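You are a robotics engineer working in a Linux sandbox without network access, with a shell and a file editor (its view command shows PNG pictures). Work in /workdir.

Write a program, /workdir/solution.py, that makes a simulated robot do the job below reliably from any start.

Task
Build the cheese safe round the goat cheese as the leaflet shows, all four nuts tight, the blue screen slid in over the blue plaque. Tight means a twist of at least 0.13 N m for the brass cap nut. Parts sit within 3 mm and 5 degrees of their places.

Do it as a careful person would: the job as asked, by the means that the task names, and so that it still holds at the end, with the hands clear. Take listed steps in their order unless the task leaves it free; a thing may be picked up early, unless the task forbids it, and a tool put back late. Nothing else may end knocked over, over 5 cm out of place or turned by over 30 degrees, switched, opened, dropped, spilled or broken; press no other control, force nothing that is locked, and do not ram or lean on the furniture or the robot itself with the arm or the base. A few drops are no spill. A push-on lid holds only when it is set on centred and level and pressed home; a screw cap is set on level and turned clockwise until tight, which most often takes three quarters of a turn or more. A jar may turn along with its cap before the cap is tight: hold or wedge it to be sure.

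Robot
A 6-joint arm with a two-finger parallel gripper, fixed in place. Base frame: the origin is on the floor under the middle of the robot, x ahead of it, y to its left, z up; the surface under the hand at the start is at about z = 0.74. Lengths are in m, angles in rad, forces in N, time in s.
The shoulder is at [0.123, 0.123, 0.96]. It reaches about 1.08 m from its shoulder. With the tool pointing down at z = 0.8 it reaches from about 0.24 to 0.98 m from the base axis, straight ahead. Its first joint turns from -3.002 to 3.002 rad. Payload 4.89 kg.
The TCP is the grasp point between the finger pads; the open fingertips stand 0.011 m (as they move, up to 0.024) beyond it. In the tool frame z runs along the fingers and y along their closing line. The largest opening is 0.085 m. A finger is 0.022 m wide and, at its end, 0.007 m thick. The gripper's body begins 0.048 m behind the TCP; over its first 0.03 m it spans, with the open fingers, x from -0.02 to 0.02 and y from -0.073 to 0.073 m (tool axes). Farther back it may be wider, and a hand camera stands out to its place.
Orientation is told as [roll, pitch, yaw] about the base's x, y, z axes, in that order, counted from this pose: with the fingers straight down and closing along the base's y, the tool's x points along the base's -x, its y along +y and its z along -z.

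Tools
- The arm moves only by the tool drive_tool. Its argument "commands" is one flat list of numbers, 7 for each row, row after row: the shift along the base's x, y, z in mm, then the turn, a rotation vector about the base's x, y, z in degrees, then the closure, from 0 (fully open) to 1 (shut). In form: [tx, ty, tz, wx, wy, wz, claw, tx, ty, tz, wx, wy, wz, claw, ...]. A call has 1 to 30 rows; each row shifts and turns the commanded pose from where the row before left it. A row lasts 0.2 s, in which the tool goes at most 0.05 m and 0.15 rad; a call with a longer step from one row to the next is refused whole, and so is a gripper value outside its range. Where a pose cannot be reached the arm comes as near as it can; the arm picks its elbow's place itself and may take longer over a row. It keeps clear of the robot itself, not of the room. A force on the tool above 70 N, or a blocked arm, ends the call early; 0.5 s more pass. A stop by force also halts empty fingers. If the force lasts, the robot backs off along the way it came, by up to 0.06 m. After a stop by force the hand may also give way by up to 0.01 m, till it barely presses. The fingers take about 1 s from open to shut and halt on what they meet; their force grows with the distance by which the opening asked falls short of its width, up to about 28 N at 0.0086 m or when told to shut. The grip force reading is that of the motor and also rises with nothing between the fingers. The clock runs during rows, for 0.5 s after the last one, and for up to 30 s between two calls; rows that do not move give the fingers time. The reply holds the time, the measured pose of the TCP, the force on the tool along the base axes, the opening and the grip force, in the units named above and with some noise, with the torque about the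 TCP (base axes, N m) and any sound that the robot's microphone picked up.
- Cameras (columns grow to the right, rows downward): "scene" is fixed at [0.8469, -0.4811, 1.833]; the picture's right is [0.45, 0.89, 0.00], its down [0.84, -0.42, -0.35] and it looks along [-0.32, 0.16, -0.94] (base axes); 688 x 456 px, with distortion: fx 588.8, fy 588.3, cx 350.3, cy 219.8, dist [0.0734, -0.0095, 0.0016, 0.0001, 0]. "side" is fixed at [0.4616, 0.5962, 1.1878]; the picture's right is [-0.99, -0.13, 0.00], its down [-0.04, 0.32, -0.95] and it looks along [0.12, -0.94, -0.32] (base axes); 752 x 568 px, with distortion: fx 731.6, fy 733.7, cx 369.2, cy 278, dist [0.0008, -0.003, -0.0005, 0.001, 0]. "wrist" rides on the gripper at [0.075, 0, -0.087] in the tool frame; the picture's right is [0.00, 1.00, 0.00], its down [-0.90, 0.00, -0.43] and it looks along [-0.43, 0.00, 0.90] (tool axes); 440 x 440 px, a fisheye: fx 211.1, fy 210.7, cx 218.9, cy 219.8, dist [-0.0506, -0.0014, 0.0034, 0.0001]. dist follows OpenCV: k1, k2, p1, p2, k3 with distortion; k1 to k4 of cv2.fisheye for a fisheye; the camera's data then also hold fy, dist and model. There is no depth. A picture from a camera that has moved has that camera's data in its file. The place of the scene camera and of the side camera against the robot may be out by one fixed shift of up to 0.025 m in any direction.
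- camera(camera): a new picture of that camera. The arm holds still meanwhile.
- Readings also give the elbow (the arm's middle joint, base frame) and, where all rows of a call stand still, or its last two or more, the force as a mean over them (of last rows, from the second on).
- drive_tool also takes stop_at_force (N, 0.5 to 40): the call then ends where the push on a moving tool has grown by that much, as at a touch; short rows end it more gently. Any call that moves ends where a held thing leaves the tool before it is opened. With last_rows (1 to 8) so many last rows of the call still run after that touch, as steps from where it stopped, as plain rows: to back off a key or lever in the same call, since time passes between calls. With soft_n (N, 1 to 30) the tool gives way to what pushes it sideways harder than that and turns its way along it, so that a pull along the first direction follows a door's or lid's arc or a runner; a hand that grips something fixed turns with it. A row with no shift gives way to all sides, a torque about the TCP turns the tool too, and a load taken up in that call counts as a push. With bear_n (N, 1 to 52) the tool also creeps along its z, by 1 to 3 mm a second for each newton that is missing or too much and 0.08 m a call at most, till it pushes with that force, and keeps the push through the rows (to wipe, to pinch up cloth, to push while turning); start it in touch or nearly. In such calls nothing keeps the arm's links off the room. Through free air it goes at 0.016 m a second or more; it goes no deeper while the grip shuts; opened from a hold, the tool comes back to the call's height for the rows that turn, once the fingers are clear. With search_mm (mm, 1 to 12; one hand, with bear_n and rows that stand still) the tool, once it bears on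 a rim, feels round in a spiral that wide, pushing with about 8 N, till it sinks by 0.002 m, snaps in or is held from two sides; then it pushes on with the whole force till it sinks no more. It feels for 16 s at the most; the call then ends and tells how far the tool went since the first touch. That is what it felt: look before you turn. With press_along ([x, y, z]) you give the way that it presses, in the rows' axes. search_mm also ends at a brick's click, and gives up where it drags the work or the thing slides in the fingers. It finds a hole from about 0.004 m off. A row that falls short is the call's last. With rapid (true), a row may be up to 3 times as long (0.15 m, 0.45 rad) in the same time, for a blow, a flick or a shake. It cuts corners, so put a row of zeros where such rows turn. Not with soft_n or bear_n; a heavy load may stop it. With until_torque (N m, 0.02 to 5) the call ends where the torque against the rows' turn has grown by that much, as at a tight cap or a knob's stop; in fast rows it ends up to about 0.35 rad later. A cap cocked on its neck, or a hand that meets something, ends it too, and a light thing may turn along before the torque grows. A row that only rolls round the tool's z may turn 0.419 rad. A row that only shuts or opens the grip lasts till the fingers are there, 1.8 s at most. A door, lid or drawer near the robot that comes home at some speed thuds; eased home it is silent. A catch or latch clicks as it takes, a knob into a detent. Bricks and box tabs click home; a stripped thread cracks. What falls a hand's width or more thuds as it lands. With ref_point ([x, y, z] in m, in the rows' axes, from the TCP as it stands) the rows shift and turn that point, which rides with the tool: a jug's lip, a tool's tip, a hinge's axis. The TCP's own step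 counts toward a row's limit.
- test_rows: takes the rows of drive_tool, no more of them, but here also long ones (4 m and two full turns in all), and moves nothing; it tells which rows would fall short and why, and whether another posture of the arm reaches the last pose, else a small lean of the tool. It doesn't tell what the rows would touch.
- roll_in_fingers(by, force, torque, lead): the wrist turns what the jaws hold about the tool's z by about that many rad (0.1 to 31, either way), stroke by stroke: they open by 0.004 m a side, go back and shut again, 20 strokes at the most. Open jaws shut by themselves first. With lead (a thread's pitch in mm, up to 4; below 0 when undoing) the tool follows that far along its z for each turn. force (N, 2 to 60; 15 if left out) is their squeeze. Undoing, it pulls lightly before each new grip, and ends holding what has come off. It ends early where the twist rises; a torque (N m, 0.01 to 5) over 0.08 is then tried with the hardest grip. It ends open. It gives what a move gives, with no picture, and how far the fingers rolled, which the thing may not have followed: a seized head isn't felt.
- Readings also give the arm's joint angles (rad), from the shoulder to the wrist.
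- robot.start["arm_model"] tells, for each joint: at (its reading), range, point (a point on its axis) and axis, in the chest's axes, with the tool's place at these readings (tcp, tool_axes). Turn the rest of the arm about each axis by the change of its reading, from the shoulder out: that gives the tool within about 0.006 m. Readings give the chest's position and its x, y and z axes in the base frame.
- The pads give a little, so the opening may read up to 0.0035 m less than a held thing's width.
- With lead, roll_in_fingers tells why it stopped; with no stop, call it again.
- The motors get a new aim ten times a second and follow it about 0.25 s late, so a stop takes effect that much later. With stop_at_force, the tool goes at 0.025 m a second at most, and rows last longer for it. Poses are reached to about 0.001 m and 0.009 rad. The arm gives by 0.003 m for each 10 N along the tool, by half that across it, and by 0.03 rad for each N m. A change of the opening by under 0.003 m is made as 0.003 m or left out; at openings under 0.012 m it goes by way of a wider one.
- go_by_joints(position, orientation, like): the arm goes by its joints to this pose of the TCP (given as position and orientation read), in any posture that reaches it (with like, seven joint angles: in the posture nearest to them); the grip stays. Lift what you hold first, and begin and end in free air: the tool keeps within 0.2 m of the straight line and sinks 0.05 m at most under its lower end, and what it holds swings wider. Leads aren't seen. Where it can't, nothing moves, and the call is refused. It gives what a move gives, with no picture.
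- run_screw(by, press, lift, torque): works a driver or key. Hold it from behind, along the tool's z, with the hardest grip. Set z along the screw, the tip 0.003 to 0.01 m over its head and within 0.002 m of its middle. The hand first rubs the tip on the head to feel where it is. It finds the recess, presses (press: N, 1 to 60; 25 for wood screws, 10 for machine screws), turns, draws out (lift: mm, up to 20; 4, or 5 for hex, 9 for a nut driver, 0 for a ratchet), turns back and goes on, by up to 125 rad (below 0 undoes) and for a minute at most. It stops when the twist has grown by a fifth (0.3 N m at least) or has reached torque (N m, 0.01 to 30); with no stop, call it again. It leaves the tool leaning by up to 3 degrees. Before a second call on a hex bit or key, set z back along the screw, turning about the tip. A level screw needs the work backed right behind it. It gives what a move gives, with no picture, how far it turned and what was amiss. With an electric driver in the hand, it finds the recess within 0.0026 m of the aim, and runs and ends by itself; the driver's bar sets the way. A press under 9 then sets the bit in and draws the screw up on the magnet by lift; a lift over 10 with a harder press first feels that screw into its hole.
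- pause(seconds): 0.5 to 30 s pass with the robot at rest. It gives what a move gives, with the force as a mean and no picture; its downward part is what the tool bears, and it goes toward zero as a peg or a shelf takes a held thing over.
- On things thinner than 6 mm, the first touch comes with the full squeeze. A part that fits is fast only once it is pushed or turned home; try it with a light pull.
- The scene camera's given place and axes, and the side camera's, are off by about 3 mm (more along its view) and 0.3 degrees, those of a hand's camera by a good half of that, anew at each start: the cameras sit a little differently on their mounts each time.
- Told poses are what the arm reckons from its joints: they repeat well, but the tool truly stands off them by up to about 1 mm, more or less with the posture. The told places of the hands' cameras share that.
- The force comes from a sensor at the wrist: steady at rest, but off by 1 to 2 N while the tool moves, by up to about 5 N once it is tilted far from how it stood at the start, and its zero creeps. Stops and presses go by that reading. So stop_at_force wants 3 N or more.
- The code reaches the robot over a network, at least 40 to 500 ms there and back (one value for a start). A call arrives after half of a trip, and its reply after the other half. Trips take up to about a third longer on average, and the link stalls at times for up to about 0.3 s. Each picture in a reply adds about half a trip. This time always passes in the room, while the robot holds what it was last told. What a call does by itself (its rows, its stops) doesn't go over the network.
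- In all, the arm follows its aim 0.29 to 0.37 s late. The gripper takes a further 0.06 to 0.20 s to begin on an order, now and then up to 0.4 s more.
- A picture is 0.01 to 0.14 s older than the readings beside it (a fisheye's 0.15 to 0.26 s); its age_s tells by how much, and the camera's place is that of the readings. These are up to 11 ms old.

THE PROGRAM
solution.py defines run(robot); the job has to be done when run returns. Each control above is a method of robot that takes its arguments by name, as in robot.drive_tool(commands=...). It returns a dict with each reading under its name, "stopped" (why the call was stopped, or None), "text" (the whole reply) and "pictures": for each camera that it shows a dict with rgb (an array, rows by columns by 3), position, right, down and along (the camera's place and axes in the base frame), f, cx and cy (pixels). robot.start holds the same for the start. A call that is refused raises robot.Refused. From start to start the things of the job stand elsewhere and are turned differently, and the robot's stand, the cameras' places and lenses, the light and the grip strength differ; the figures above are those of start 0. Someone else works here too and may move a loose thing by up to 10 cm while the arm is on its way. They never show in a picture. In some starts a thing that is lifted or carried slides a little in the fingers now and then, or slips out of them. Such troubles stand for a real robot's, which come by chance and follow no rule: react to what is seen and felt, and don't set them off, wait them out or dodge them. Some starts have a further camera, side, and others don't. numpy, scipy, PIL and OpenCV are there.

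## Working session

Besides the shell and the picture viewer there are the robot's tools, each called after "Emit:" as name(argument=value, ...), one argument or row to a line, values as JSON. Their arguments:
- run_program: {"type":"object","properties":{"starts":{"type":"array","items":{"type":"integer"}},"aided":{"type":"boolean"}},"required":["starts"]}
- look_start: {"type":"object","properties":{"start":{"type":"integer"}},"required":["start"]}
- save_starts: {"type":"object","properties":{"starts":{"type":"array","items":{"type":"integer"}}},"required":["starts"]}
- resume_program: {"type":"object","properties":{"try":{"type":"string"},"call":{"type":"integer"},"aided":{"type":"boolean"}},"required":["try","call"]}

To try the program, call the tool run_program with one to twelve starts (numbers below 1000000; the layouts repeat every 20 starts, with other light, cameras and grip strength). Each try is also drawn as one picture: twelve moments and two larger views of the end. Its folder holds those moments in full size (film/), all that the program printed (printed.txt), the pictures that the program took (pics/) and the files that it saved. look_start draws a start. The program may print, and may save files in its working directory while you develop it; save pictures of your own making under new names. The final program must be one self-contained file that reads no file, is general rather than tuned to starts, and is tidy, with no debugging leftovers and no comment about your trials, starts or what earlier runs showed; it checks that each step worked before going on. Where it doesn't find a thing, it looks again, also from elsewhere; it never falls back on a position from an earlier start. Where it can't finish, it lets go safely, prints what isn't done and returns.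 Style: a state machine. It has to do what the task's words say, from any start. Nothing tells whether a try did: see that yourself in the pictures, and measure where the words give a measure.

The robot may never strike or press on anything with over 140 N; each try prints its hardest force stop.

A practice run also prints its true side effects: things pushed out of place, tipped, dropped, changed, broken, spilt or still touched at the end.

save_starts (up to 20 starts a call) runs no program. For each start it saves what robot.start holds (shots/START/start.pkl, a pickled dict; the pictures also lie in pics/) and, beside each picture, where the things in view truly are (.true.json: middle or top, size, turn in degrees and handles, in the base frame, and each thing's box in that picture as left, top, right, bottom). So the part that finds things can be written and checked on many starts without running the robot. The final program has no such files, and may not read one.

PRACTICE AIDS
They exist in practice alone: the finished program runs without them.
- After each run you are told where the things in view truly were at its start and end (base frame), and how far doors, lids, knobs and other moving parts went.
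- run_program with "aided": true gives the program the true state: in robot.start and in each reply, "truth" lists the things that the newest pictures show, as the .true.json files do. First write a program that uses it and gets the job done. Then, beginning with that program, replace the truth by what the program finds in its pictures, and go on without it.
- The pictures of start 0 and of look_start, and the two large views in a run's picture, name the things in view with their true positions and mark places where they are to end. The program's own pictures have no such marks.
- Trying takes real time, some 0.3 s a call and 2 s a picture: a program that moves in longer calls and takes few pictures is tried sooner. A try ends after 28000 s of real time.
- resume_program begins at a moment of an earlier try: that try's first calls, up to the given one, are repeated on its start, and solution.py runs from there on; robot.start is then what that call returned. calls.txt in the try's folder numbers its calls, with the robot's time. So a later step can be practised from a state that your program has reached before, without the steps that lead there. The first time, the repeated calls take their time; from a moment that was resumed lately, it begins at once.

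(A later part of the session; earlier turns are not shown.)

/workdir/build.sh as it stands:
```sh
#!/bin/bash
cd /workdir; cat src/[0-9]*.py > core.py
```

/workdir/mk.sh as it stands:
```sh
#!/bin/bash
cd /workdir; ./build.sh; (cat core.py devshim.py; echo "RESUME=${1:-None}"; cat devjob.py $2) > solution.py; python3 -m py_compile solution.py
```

View /workdir/runs/063_start5008/film.png

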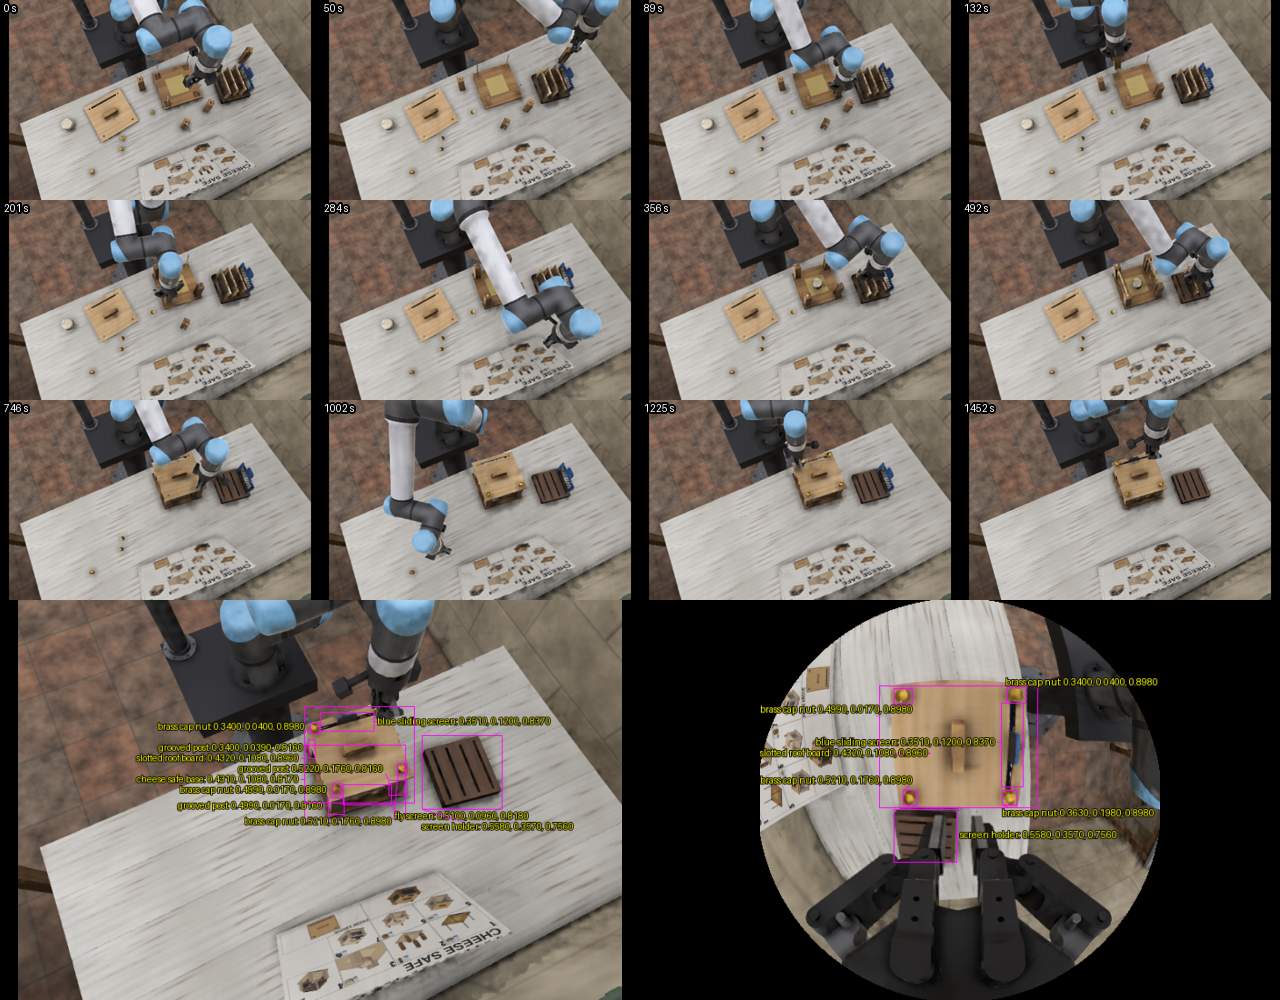

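Emit:
run_program(
  starts=[5014,5015,5016,5017,5018,5019,5020,5021,6134,6135,6136,6137],
)

```text
start 5014: the program ran to its end; ended at 1381 s after 381 calls; force stops 0; side effects: none; picture: runs/064_start5014/film.png
truly, at the start (base frame, m): cheese safe base middle [0.411, -0.494, 0.817], turned -142.0 degrees; grooved post middle [0.518, -0.273, 0.802], turned 48.0 degrees; grooved post middle [0.575, -0.412, 0.802], turned 21.0 degrees; grooved post middle [0.797, -0.389, 0.802], turned 96.0 degrees; grooved post middle [0.726, -0.418, 0.802], turned -142.0 degrees; fly screen middle [0.625, -0.195, 0.805], turned -66.0 degrees; fly screen middle [0.66, -0.179, 0.805], turned -66.0 degrees; fly screen middle [0.694, -0.164, 0.805], turned -66.0 degrees; blue sliding screen middle [0.729, -0.148, 0.824], turned -66.0 degrees; slotted roof board middle [0.18, -0.628, 0.758], turned -130.0 degrees; dry goat cheese middle [0.061, -0.766, 0.756], turned -91.0 degrees; brass cap nut middle [0.452, -0.677, 0.751], turned -54.0 degrees; brass cap nut middle [0.335, -0.672, 0.751], turned 96.0 degrees; brass cap nut middle [0.185, -0.898, 0.751], turned -170.0 degrees; brass cap nut middle [0.333, -0.73, 0.751], turned 128.0 degrees; screen holder middle [0.677, -0.172, 0.756], turned -156.0 degrees
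truly, at the end (base frame, m): cheese safe base middle [0.412, -0.492, 0.817], turned -141.0 degrees; grooved post middle [0.4, -0.604, 0.816], turned 39.0 degrees; grooved post middle [0.3, -0.479, 0.816], turned -51.0 degrees; grooved post middle [0.424, -0.38, 0.816], turned -142.0 degrees; grooved post middle [0.524, -0.504, 0.816], turned 130.0 degrees; fly screen middle [0.474, -0.442, 0.818], turned -51.0 degrees; fly screen middle [0.35, -0.542, 0.818], turned -52.0 degrees; fly screen middle [0.462, -0.555, 0.818], turned -141.0 degrees; blue sliding screen middle [0.363, -0.429, 0.837], turned -141.0 degrees; slotted roof board middle [0.412, -0.492, 0.896], turned -141.0 degrees; dry goat cheese middle [0.411, -0.492, 0.774], turned -53.0 degrees; brass cap nut middle [0.399, -0.604, 0.898], turned 62.0 degrees; brass cap nut middle [0.524, -0.504, 0.898], turned 43.0 degrees; brass cap nut middle [0.424, -0.379, 0.898], turned -54.0 degrees; brass cap nut middle [0.299, -0.479, 0.898], turned 60.0 degrees; leaflet middle [0.562, -0.771, 0.873], turned -139.0 degrees
The cheese safe is built.

start 5015: the program ran to its end; ended at 1523 s after 423 calls; force stops 0; side effects: none; picture: runs/064_start5015/film.png
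truly, at the start (base frame, m): cheese safe base middle [0.36, -0.332, 0.817], turned 147.0 degrees; grooved post middle [0.487, -0.203, 0.802], turned -83.0 degrees; grooved post middle [0.619, -0.383, 0.802], turned -81.0 degrees; grooved post middle [0.433, -0.166, 0.802], turned -37.0 degrees; grooved post middle [0.723, -0.239, 0.802], turned 124.0 degrees; fly screen middle [0.54, -0.112, 0.805], turned -34.0 degrees; fly screen middle [0.561, -0.08, 0.805], turned -34.0 degrees; fly screen middle [0.582, -0.048, 0.805], turned -34.0 degrees; blue sliding screen middle [0.603, -0.017, 0.824], turned -34.0 degrees; slotted roof board middle [0.166, -0.519, 0.758], turned -115.0 degrees; dry goat cheese middle [0.123, -0.803, 0.756], turned -1.0 degrees; brass cap nut middle [0.048, -0.68, 0.751], turned 16.0 degrees; brass cap nut middle [0.495, -0.447, 0.751], turned -31.0 degrees; brass cap nut middle [-0.002, -0.654, 0.751], turned 123.0 degrees; brass cap nut middle [0.234, -0.797, 0.751], turned 115.0 degrees; screen holder middle [0.572, -0.064, 0.756], turned -124.0 degrees
truly, at the end (base frame, m): cheese safe base middle [0.356, -0.331, 0.817], turned 147.0 degrees; grooved post middle [0.333, -0.22, 0.816], turned -123.0 degrees; grooved post middle [0.467, -0.308, 0.816], turned 148.0 degrees; grooved post middle [0.245, -0.354, 0.816], turned -33.0 degrees; grooved post middle [0.379, -0.442, 0.816], turned 56.0 degrees; fly screen middle [0.312, -0.398, 0.818], turned -33.0 degrees; fly screen middle [0.289, -0.288, 0.818], turned -123.0 degrees; fly screen middle [0.422, -0.376, 0.818], turned -124.0 degrees; blue sliding screen middle [0.4, -0.265, 0.837], turned -33.0 degrees; slotted roof board middle [0.356, -0.332, 0.896], turned 147.0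 degrees; dry goat cheese middle [0.356, -0.331, 0.774], turned 40.0 degrees; brass cap nut middle [0.467, -0.308, 0.898], turned 73.0 degrees; brass cap nut middle [0.245, -0.354, 0.898], turned 6.0 degrees; brass cap nut middle [0.379, -0.442, 0.898], turned 166.0 degrees; brass cap nut middle [0.333, -0.22, 0.898], turned -115.0 degrees; leaflet middle [0.519, -0.698, 0.873], turned -130.0 degrees
The cheese safe is built.

start 5016: the program ran to its end; ended at 1475 s after 396 calls; force stops 0; side effects: none; picture: runs/064_start5016/film.png
truly, at the start (base frame, m): cheese safe base middle [0.457, -0.332, 0.817], turned -136.0 degrees; grooved post middle [0.659, -0.267, 0.802], turned -26.0 degrees; grooved post middle [0.677, 0.022, 0.802], turned 173.0 degrees; grooved post middle [0.282, -0.254, 0.802], turned -71.0 degrees; grooved post middle [0.644, -0.372, 0.802], turned 20.0 degrees; fly screen middle [0.724, -0.11, 0.805], turned -68.0 degrees; fly screen middle [0.759, -0.096, 0.805], turned -68.0 degrees; fly screen middle [0.794, -0.082, 0.805], turned -68.0 degrees; blue sliding screen middle [0.829, -0.067, 0.824], turned -68.0 degrees; slotted roof board middle [0.212, -0.448, 0.758], turned -127.0 degrees; dry goat cheese middle [0.109, -0.602, 0.756], turned 58.0 degrees; brass cap nut middle [0.389, -0.591, 0.751], turned -72.0 degrees; brass cap nut middle [0.589, -0.398, 0.751], turned -59.0 degrees; brass cap nut middle [0.58, -0.464, 0.751], turned 25.0 degrees; brass cap nut middle [0.509, -0.512, 0.751], turned 100.0 degrees
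truly, at the end (base frame, m): cheese safe base middle [0.457, -0.329, 0.817], turned -137.0 degrees; grooved post middle [0.343, -0.326, 0.816], turned -46.0 degrees; grooved post middle [0.569, -0.332, 0.816], turned 132.0 degrees; grooved post middle [0.46, -0.216, 0.816], turned -136.0 degrees; grooved post middle [0.453, -0.442, 0.816], turned 44.0 degrees; fly screen middle [0.515, -0.274, 0.818], turned -46.0 degrees; fly screen middle [0.398, -0.384, 0.818], turned -47.0 degrees; fly screen middle [0.511, -0.387, 0.818], turned -136.0 degrees; blue sliding screen middle [0.402, -0.271, 0.837], turned -137.0 degrees; slotted roof board middle [0.457, -0.329, 0.896], turned -137.0 degrees; dry goat cheese middle [0.457, -0.329, 0.774], turned 101.0 degrees; brass cap nut middle [0.46, -0.216, 0.898], turned 30.0 degrees; brass cap nut middle [0.454, -0.442, 0.898], turned 68.0 degrees; brass cap nut middle [0.57, -0.332, 0.898], turned 154.0 degrees; brass cap nut middle [0.343, -0.326, 0.898], turned -152.0 degrees; leaflet middle [0.637, -0.627, 0.873], turned -143.0 degrees
The cheese safe is built.

start 5017: the program ran to its end; ended at 1435 s after 393 calls; force stops 0; side effects: none; picture: runs/064_start5017/film.png
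truly, at the start (base frame, m): cheese safe base middle [0.365, -0.371, 0.817], turned -126.0 degrees; grooved post middle [0.518, -0.491, 0.802], turned 21.0 degrees; grooved post middle [0.617, -0.379, 0.802], turned -128.0 degrees; grooved post middle [0.703, -0.359, 0.802], turned 43.0 degrees; grooved post middle [0.665, -0.428, 0.802], turned 91.0 degrees; fly screen middle [0.5, -0.184, 0.805], turned -43.0 degrees; fly screen middle [0.526, -0.156, 0.805], turned -43.0 degrees; fly screen middle [0.552, -0.129, 0.805], turned -43.0 degrees; blue sliding screen middle [0.578, -0.101, 0.824], turned -43.0 degrees; slotted roof board middle [0.125, -0.525, 0.758], turned -128.0 degrees; dry goat cheese middle [0.181, -0.735, 0.756], turned 9.0 degrees; brass cap nut middle [0.45, -0.557, 0.751], turned -63.0 degrees; brass cap nut middle [0.373, -0.67, 0.751], turned -30.0 degrees; brass cap nut middle [0.278, -0.651, 0.751], turned 124.0 degrees; brass cap nut middle [0.347, -0.581, 0.751], turned -56.0 degrees; screen holder middle [0.539, -0.142, 0.756], turned -133.0 degrees
truly, at the end (base frame, m): cheese safe base middle [0.367, -0.37, 0.817], turned -126.0 degrees; grooved post middle [0.386, -0.482, 0.816], turned 54.0 degrees; grooved post middle [0.348, -0.259, 0.816], turned -125.0 degrees; grooved post middle [0.479, -0.351, 0.816], turned 144.0 degrees; grooved post middle [0.256, -0.389, 0.816], turned -36.0 degrees; fly screen middle [0.414, -0.306, 0.818], turned -35.0 degrees; fly screen middle [0.321, -0.436, 0.818], turned -35.0 degrees; fly screen middle [0.433, -0.416, 0.818], turned -125.0 degrees; blue sliding screen middle [0.302, -0.325, 0.837], turned -126.0 degrees; slotted roof board middle [0.368, -0.37, 0.896], turned -126.0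 degrees; dry goat cheese middle [0.366, -0.37, 0.774], turned 49.0 degrees; brass cap nut middle [0.348, -0.259, 0.898], turned -31.0 degrees; brass cap nut middle [0.255, -0.389, 0.898], turned -110.0 degrees; brass cap nut middle [0.479, -0.351, 0.898], turned 162.0 degrees; brass cap nut middle [0.386, -0.482, 0.898], turned -81.0 degrees; leaflet middle [0.553, -0.692, 0.873], turned -140.0 degrees
The cheese safe is built.

start 5018: the program ran to its end; ended at 1927 s after 587 calls; force stops 0; side effects: none; picture: runs/064_start5018/film.png
truly, at the start (base frame, m): cheese safe base middle [0.398, -0.386, 0.817], turned -136.0 degrees; grooved post middle [0.441, -0.178, 0.802], turned -117.0 degrees; grooved post middle [0.646, -0.466, 0.802], turned 76.0 degrees; grooved post middle [0.267, -0.312, 0.802], turned 118.0 degrees; grooved post middle [0.583, -0.419, 0.802], turned 73.0 degrees; fly screen middle [0.689, -0.287, 0.805], turned -11.0 degrees; fly screen middle [0.696, -0.25, 0.805], turned -11.0 degrees; fly screen middle [0.703, -0.213, 0.805], turned -11.0 degrees; blue sliding screen middle [0.71, -0.175, 0.824], turned -11.0 degrees; slotted roof board middle [0.202, -0.54, 0.758], turned -135.0 degrees; dry goat cheese middle [0.378, -0.673, 0.756], turned -63.0 degrees; brass cap nut middle [0.47, -0.25, 0.751], turned 157.0 degrees; brass cap nut middle [0.17, -0.749, 0.751], turned 131.0 degrees; brass cap nut middle [0.147, -0.667, 0.751], turned 43.0 degrees; brass cap nut middle [0.594, -0.486, 0.751], turned -129.0 degrees; screen holder middle [0.699, -0.231, 0.756], turned -101.0 degrees
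truly, at the end (base frame, m): cheese safe base middle [0.4, -0.383, 0.817], turned -139.0 degrees; grooved post middle [0.407, -0.27, 0.816], turned -139.0 degrees; grooved post middle [0.513, -0.39, 0.816], turned 131.0 degrees; grooved post middle [0.287, -0.376, 0.816], turned -49.0 degrees; grooved post middle [0.393, -0.496, 0.816], turned 41.0 degrees; fly screen middle [0.46, -0.33, 0.818], turned -48.0 degrees; fly screen middle [0.34, -0.436, 0.818], turned -49.0 degrees; fly screen middle [0.453, -0.443, 0.818], turned -139.0 degrees; blue sliding screen middle [0.347, -0.323, 0.837], turned -139.0 degrees; slotted roof board middle [0.4, -0.383, 0.896], turned -139.0 degrees; dry goat cheese middle [0.399, -0.381, 0.774], turned -52.0 degrees; brass cap nut middle [0.513, -0.39, 0.898], turned -154.0 degrees; brass cap nut middle [0.287, -0.375, 0.898], turned -18.0 degrees; brass cap nut middle [0.393, -0.496, 0.898], turned 48.0 degrees; brass cap nut middle [0.407, -0.27, 0.898], turned -62.0 degrees
post: stopped in row 7: the held thing left the tool; the commanded pose is now the measured one
post: stopped in row 25: the held thing left the tool; the commanded pose is now the measured one
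post: it is not home
roof: stopped in row 5: the held thing left the tool; the commanded pose is now the measured one
nut: stopped in row 18: the held thing left the tool; the commanded pose is now the measured one
nut: it has to be gripped anew
nut: it is not as it seemed
nut: it has to be gripped anew
nut: stopped in row 7: the held thing left the tool; the commanded pose is now the measured one
nut: it has to be gripped anew
nut: stopped in row 7: the held thing left the tool; the commanded pose is now the measured one
nut: it does not go in
The cheese safe is built.

start 5019: the program ran to its end; ended at 1531 s after 424 calls; force stops 0; side effects: none; picture: runs/064_start5019/film.png
truly, at the start (base frame, m): cheese safe base middle [0.525, -0.395, 0.817], turned -27.0 degrees; grooved post middle [0.736, -0.36, 0.802], turned 19.0 degrees; grooved post middle [0.399, -0.273, 0.802], turned 163.0 degrees; grooved post middle [0.588, -0.142, 0.802], turned -49.0 degrees; grooved post middle [0.636, -0.177, 0.802], turned 7.0 degrees; fly screen middle [0.783, -0.204, 0.805], turned -26.0 degrees; fly screen middle [0.8, -0.17, 0.805], turned -26.0 degrees; fly screen middle [0.816, -0.136, 0.805], turned -26.0 degrees; blue sliding screen middle [0.833, -0.101, 0.824], turned -26.0 degrees; slotted roof board middle [0.267, -0.499, 0.758], turned 135.0 degrees; dry goat cheese middle [0.183, -0.647, 0.756], turned 148.0 degrees; brass cap nut middle [0.275, -0.72, 0.751], turned 108.0 degrees; brass cap nut middle [0.467, -0.569, 0.751], turned -54.0 degrees; brass cap nut middle [0.252, -0.777, 0.751], turned 94.0 degrees; brass cap nut middle [0.389, -0.645, 0.751], turned -177.0 degrees; leaflet middle [0.641, -0.642, 0.873], turned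 -136.0 degrees
truly, at the end (base frame, m): cheese safe base middle [0.521, -0.393, 0.817], turned -27.0 degrees; grooved post middle [0.485, -0.285, 0.816], turned -117.0 degrees; grooved post middle [0.628, -0.357, 0.816], turned 153.0 degrees; grooved post middle [0.414, -0.428, 0.816], turned -27.0 degrees; grooved post middle [0.556, -0.5, 0.816], turned 63.0 degrees; fly screen middle [0.557, -0.32, 0.818], turned -27.0 degrees; fly screen middle [0.45, -0.356, 0.818], turned -116.0 degrees; fly screen middle [0.593, -0.428, 0.818], turned -116.0 degrees; blue sliding screen middle [0.485, -0.464, 0.837], turned -27.0 degrees; slotted roof board middle [0.52, -0.392, 0.896], turned -27.0 degrees; dry goat cheese middle [0.52, -0.392, 0.774], turned -164.0 degrees; brass cap nut middle [0.556, -0.5, 0.898], turned 105.0 degrees; brass cap nut middle [0.485, -0.285, 0.898], turned 69.0 degrees; brass cap nut middle [0.413, -0.428, 0.898], turned 52.0 degrees; brass cap nut middle [0.628, -0.357, 0.898], turned -147.0 degrees; leaflet middle [0.641, -0.642, 0.873], turned -136.0 degrees
nut: it has moved
The cheese safe is built.

start 5020: the program ran to its end; ended at 1478 s after 398 calls; force stops 0; side effects: none; picture: runs/064_start5020/film.png
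truly, at the start (base frame, m): cheese safe base middle [0.534, -0.334, 0.817], turned -126.0 degrees; grooved post middle [0.75, -0.394, 0.802], turned 8.0 degrees; grooved post middle [0.629, -0.18, 0.802], turned -70.0 degrees; grooved post middle [0.849, -0.318, 0.802], turned -121.0 degrees; grooved post middle [0.698, -0.185, 0.802], turned 131.0 degrees; fly screen middle [0.765, -0.085, 0.805], turned -33.0 degrees; fly screen middle [0.785, -0.053, 0.805], turned -33.0 degrees; fly screen middle [0.806, -0.021, 0.805], turned -33.0 degrees; blue sliding screen middle [0.827, 0.01, 0.824], turned -33.0 degrees; slotted roof board middle [0.38, -0.537, 0.758], turned -136.0 degrees; dry goat cheese middle [0.417, -0.797, 0.756], turned 143.0 degrees; brass cap nut middle [0.264, -0.694, 0.751], turned -140.0 degrees; brass cap nut middle [0.719, -0.459, 0.751], turned 135.0 degrees; brass cap nut middle [0.179, -0.54, 0.751], turned 160.0 degrees; brass cap nut middle [0.604, -0.558, 0.751], turned -9.0 degrees; screen holder middle [0.796, -0.037, 0.756], turned -123.0 degrees
truly, at the end (base frame, m): cheese safe base middle [0.53, -0.332, 0.817], turned -128.0 degrees; grooved post middle [0.545, -0.444, 0.816], turned 52.0 degrees; grooved post middle [0.516, -0.219, 0.816], turned -128.0 degrees; grooved post middle [0.418, -0.346, 0.816], turned -38.0 degrees; grooved post middle [0.643, -0.318, 0.816], turned 142.0 degrees; fly screen middle [0.58, -0.268, 0.818], turned -38.0 degrees; fly screen middle [0.481, -0.395, 0.818], turned -38.0 degrees; fly screen middle [0.593, -0.381, 0.818], turned -128.0 degrees; blue sliding screen middle [0.467, -0.283, 0.837], turned -128.0 degrees; slotted roof board middle [0.531, -0.332, 0.896], turned -128.0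 degrees; dry goat cheese middle [0.53, -0.331, 0.774], turned 165.0 degrees; brass cap nut middle [0.642, -0.317, 0.898], turned -106.0 degrees; brass cap nut middle [0.418, -0.346, 0.898], turned 37.0 degrees; brass cap nut middle [0.545, -0.444, 0.898], turned 179.0 degrees; brass cap nut middle [0.516, -0.219, 0.898], turned 57.0 degrees
The cheese safe is built.

start 5021: the program ran to its end; ended at 1485 s after 418 calls; force stops 0; side effects: none; picture: runs/064_start5021/film.png
truly, at the start (base frame, m): cheese safe base middle [0.349, -0.443, 0.817], turned 46.0 degrees; grooved post middle [0.51, -0.504, 0.802], turned 166.0 degrees; grooved post middle [0.552, -0.371, 0.802], turned -170.0 degrees; grooved post middle [0.464, -0.355, 0.802], turned -139.0 degrees; grooved post middle [0.528, -0.427, 0.802], turned -55.0 degrees; fly screen middle [0.664, -0.262, 0.805], turned -38.0 degrees; fly screen middle [0.687, -0.232, 0.805], turned -38.0 degrees; fly screen middle [0.711, -0.202, 0.805], turned -38.0 degrees; blue sliding screen middle [0.734, -0.172, 0.824], turned -38.0 degrees; slotted roof board middle [0.212, -0.676, 0.758], turned -140.0 degrees; dry goat cheese middle [0.101, -0.803, 0.756], turned 118.0 degrees; brass cap nut middle [0.452, -0.566, 0.751], turned -47.0 degrees; brass cap nut middle [0.481, -0.593, 0.751], turned -178.0 degrees; brass cap nut middle [0.378, -0.858, 0.751], turned -69.0 degrees; brass cap nut middle [0.048, -0.635, 0.751], turned 114.0 degrees; screen holder middle [0.699, -0.217, 0.756], turned -128.0 degrees
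truly, at the end (base frame, m): cheese safe base middle [0.351, -0.442, 0.817], turned 44.0 degrees; grooved post middle [0.237, -0.439, 0.816], turned -46.0 degrees; grooved post middle [0.464, -0.444, 0.816], turned 134.0 degrees; grooved post middle [0.353, -0.328, 0.816], turned -137.0 degrees; grooved post middle [0.349, -0.555, 0.816], turned 44.0 degrees; fly screen middle [0.408, -0.387, 0.818], turned -46.0 degrees; fly screen middle [0.292, -0.497, 0.818], turned -46.0 degrees; fly screen middle [0.295, -0.384, 0.818], turned -136.0 degrees; blue sliding screen middle [0.406, -0.5, 0.837], turned -136.0 degrees; slotted roof board middle [0.351, -0.442, 0.896], turned 44.0 degrees; dry goat cheese middle [0.35, -0.442, 0.774], turned 147.0 degrees; brass cap nut middle [0.464, -0.444, 0.898], turned 103.0 degrees; brass cap nut middle [0.237, -0.44, 0.898], turned 139.0 degrees; brass cap nut middle [0.353, -0.329, 0.898], turned 51.0 degrees; brass cap nut middle [0.348, -0.555, 0.898], turned 128.0 degrees
The cheese safe is built.

start 6134: the program ran to its end; ended at 1465 s after 380 calls; force stops 0; side effects: none; picture: runs/064_start6134/film.png
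truly, at the start (base frame, m): cheese safe base middle [0.411, -0.494, 0.817], turned -142.0 degrees; grooved post middle [0.518, -0.273, 0.802], turned 48.0 degrees; grooved post middle [0.575, -0.411, 0.802], turned 21.0 degrees; grooved post middle [0.797, -0.389, 0.802], turned 96.0 degrees; grooved post middle [0.726, -0.418, 0.802], turned -142.0 degrees; fly screen middle [0.625, -0.195, 0.805], turned -66.0 degrees; fly screen middle [0.66, -0.179, 0.805], turned -66.0 degrees; fly screen middle [0.695, -0.164, 0.805], turned -66.0 degrees; blue sliding screen middle [0.729, -0.148, 0.824], turned -66.0 degrees; slotted roof board middle [0.18, -0.628, 0.758], turned -130.0 degrees; dry goat cheese middle [0.061, -0.766, 0.756], turned -91.0 degrees; brass cap nut middle [0.452, -0.677, 0.751], turned -53.0 degrees; brass cap nut middle [0.335, -0.672, 0.751], turned 96.0 degrees; brass cap nut middle [0.185, -0.898, 0.751], turned -170.0 degrees; brass cap nut middle [0.333, -0.73, 0.751], turned 128.0 degrees
truly, at the end (base frame, m): cheese safe base middle [0.411, -0.491, 0.817], turned -142.0 degrees; grooved post middle [0.397, -0.604, 0.816], turned 38.0 degrees; grooved post middle [0.298, -0.477, 0.816], turned -52.0 degrees; grooved post middle [0.424, -0.379, 0.816], turned -142.0 degrees; grooved post middle [0.523, -0.504, 0.816], turned 129.0 degrees; fly screen middle [0.473, -0.442, 0.818], turned -52.0 degrees; fly screen middle [0.348, -0.541, 0.818], turned -52.0 degrees; fly screen middle [0.461, -0.554, 0.818], turned -142.0 degrees; blue sliding screen middle [0.362, -0.428, 0.837], turned -142.0 degrees; slotted roof board middle [0.411, -0.49, 0.896], turned -142.0 degrees; dry goat cheese middle [0.411, -0.491, 0.774], turned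 -53.0 degrees; brass cap nut middle [0.397, -0.603, 0.898], turned 64.0 degrees; brass cap nut middle [0.523, -0.504, 0.898], turned 33.0 degrees; brass cap nut middle [0.424, -0.379, 0.898], turned -48.0 degrees; brass cap nut middle [0.298, -0.478, 0.898], turned 53.0 degrees; leaflet middle [0.563, -0.771, 0.873], turned -139.0 degrees
The cheese safe is built.

start 6135: the program ran to its end; ended at 1498 s after 431 calls; force stops 0; side effects: none; picture: runs/064_start6135/film.png
truly, at the start (base frame, m): cheese safe base middle [0.36, -0.332, 0.817], turned 147.0 degrees; grooved post middle [0.487, -0.203, 0.802], turned -83.0 degrees; grooved post middle [0.618, -0.384, 0.802], turned -81.0 degrees; grooved post middle [0.433, -0.166, 0.802], turned -37.0 degrees; grooved post middle [0.723, -0.239, 0.802], turned 124.0 degrees; fly screen middle [0.54, -0.112, 0.805], turned -34.0 degrees; fly screen middle [0.561, -0.08, 0.805], turned -34.0 degrees; fly screen middle [0.582, -0.049, 0.805], turned -34.0 degrees; blue sliding screen middle [0.603, -0.017, 0.824], turned -34.0 degrees; slotted roof board middle [0.165, -0.519, 0.758], turned -115.0 degrees; dry goat cheese middle [0.123, -0.803, 0.756], turned -1.0 degrees; brass cap nut middle [0.048, -0.68, 0.751], turned 16.0 degrees; brass cap nut middle [0.495, -0.447, 0.751], turned -31.0 degrees; brass cap nut middle [-0.002, -0.654, 0.751], turned 123.0 degrees; brass cap nut middle [0.234, -0.797, 0.751], turned 115.0 degrees; screen holder middle [0.572, -0.064, 0.756], turned -124.0 degrees
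truly, at the end (base frame, m): cheese safe base middle [0.358, -0.328, 0.817], turned 146.0 degrees; grooved post middle [0.337, -0.217, 0.816], turned -124.0 degrees; grooved post middle [0.38, -0.439, 0.816], turned 56.0 degrees; grooved post middle [0.247, -0.35, 0.816], turned -34.0 degrees; grooved post middle [0.469, -0.306, 0.816], turned 146.0 degrees; fly screen middle [0.314, -0.395, 0.818], turned -34.0 degrees; fly screen middle [0.292, -0.284, 0.818], turned -124.0 degrees; fly screen middle [0.425, -0.373, 0.818], turned -124.0 degrees; blue sliding screen middle [0.403, -0.262, 0.837], turned -34.0 degrees; slotted roof board middle [0.359, -0.328, 0.896], turned 146.0 degrees; dry goat cheese middle [0.359, -0.329, 0.774], turned 40.0 degrees; brass cap nut middle [0.47, -0.306, 0.898], turned 68.0 degrees; brass cap nut middle [0.38, -0.439, 0.898], turned 102.0 degrees; brass cap nut middle [0.247, -0.349, 0.898], turned 90.0 degrees; brass cap nut middle [0.337, -0.217, 0.898], turned -118.0 degrees
nut: it does not go in
The cheese safe is built.

start 6136: the program ran to its end; ended at 1512 s after 409 calls; force stops 0; side effects: none; picture: runs/064_start6136/film.png
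truly, at the start (base frame, m): cheese safe base middle [0.457, -0.332, 0.817], turned -136.0 degrees; grooved post middle [0.659, -0.267, 0.802], turned -26.0 degrees; grooved post middle [0.677, 0.022, 0.802], turned 173.0 degrees; grooved post middle [0.282, -0.254, 0.802], turned -71.0 degrees; grooved post middle [0.644, -0.372, 0.802], turned 20.0 degrees; fly screen middle [0.724, -0.11, 0.805], turned -68.0 degrees; fly screen middle [0.759, -0.096, 0.805], turned -68.0 degrees; fly screen middle [0.794, -0.082, 0.805], turned -68.0 degrees; blue sliding screen middle [0.829, -0.067, 0.824], turned -68.0 degrees; slotted roof board middle [0.212, -0.448, 0.758], turned -127.0 degrees; dry goat cheese middle [0.109, -0.602, 0.756], turned 58.0 degrees; brass cap nut middle [0.389, -0.591, 0.751], turned -72.0 degrees; brass cap nut middle [0.589, -0.398, 0.751], turned -59.0 degrees; brass cap nut middle [0.58, -0.464, 0.751], turned 25.0 degrees; brass cap nut middle [0.509, -0.512, 0.751], turned 100.0 degrees; screen holder middle [0.776, -0.089, 0.756], turned -158.0 degrees
truly, at the end (base frame, m): cheese safe base middle [0.456, -0.33, 0.817], turned -136.0 degrees; grooved post middle [0.343, -0.328, 0.816], turned -46.0 degrees; grooved post middle [0.569, -0.331, 0.816], turned 134.0 degrees; grooved post middle [0.458, -0.217, 0.816], turned -136.0 degrees; grooved post middle [0.454, -0.443, 0.816], turned 44.0 degrees; fly screen middle [0.514, -0.274, 0.818], turned -46.0 degrees; fly screen middle [0.398, -0.385, 0.818], turned -46.0 degrees; fly screen middle [0.511, -0.386, 0.818], turned -136.0 degrees; blue sliding screen middle [0.4, -0.273, 0.837], turned -136.0 degrees; slotted roof board middle [0.457, -0.33, 0.896], turned -136.0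 degrees; dry goat cheese middle [0.456, -0.33, 0.774], turned 102.0 degrees; brass cap nut middle [0.458, -0.217, 0.898], turned 24.0 degrees; brass cap nut middle [0.454, -0.443, 0.898], turned 61.0 degrees; brass cap nut middle [0.569, -0.332, 0.898], turned 143.0 degrees; brass cap nut middle [0.343, -0.328, 0.898], turned -66.0 degrees; leaflet middle [0.637, -0.627, 0.873], turned -143.0 degrees
nut: it is not where it was
The cheese safe is built.

start 6137: the program ran to its end; ended at 1510 s after 401 calls; force stops 0; side effects: none; picture: runs/064_start6137/film.png
truly, at the start (base frame, m): cheese safe base middle [0.365, -0.371, 0.817], turned -126.0 degrees; grooved post middle [0.518, -0.491, 0.802], turned 21.0 degrees; grooved post middle [0.617, -0.379, 0.802], turned -128.0 degrees; grooved post middle [0.703, -0.36, 0.802], turned 43.0 degrees; grooved post middle [0.665, -0.428, 0.802], turned 91.0 degrees; fly screen middle [0.5, -0.184, 0.805], turned -43.0 degrees; fly screen middle [0.526, -0.156, 0.805], turned -43.0 degrees; fly screen middle [0.552, -0.129, 0.805], turned -43.0 degrees; blue sliding screen middle [0.578, -0.101, 0.824], turned -43.0 degrees; slotted roof board middle [0.125, -0.525, 0.758], turned -128.0 degrees; dry goat cheese middle [0.18, -0.735, 0.756], turned 9.0 degrees; brass cap nut middle [0.45, -0.557, 0.751], turned -63.0 degrees; brass cap nut middle [0.373, -0.67, 0.751], turned -30.0 degrees; brass cap nut middle [0.278, -0.651, 0.751], turned 124.0 degrees; brass cap nut middle [0.347, -0.581, 0.751], turned -56.0 degrees; screen holder middle [0.539, -0.143, 0.756], turned -133.0 degrees
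truly, at the end (base frame, m): cheese safe base middle [0.366, -0.371, 0.817], turned -125.0 degrees; grooved post middle [0.386, -0.483, 0.816], turned 55.0 degrees; grooved post middle [0.346, -0.26, 0.816], turned -124.0 degrees; grooved post middle [0.477, -0.353, 0.816], turned 145.0 degrees; grooved post middle [0.255, -0.391, 0.816], turned -36.0 degrees; fly screen middle [0.411, -0.306, 0.818], turned -35.0 degrees; fly screen middle [0.32, -0.436, 0.818], turned -35.0 degrees; fly screen middle [0.431, -0.418, 0.818], turned -125.0 degrees; blue sliding screen middle [0.3, -0.326, 0.837], turned -125.0 degrees; slotted roof board middle [0.366, -0.371, 0.896], turned -125.0 degrees; dry goat cheese middle [0.366, -0.37, 0.774], turned 49.0 degrees; brass cap nut middle [0.385, -0.483, 0.898], turned -12.0 degrees; brass cap nut middle [0.346, -0.26, 0.898], turned 72.0 degrees; brass cap nut middle [0.254, -0.391, 0.898], turned 78.0 degrees; brass cap nut middle [0.477, -0.352, 0.898], turned -52.0 degrees; leaflet middle [0.553, -0.692, 0.873], turned -140.0 degrees
roof: it has slid in the fingers
nut: it has moved
The cheese safe is built.
```

```bash
cd /workdir; cp core.py old/final_064.py; ./mk.sh None
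```

```text
(no output)
```

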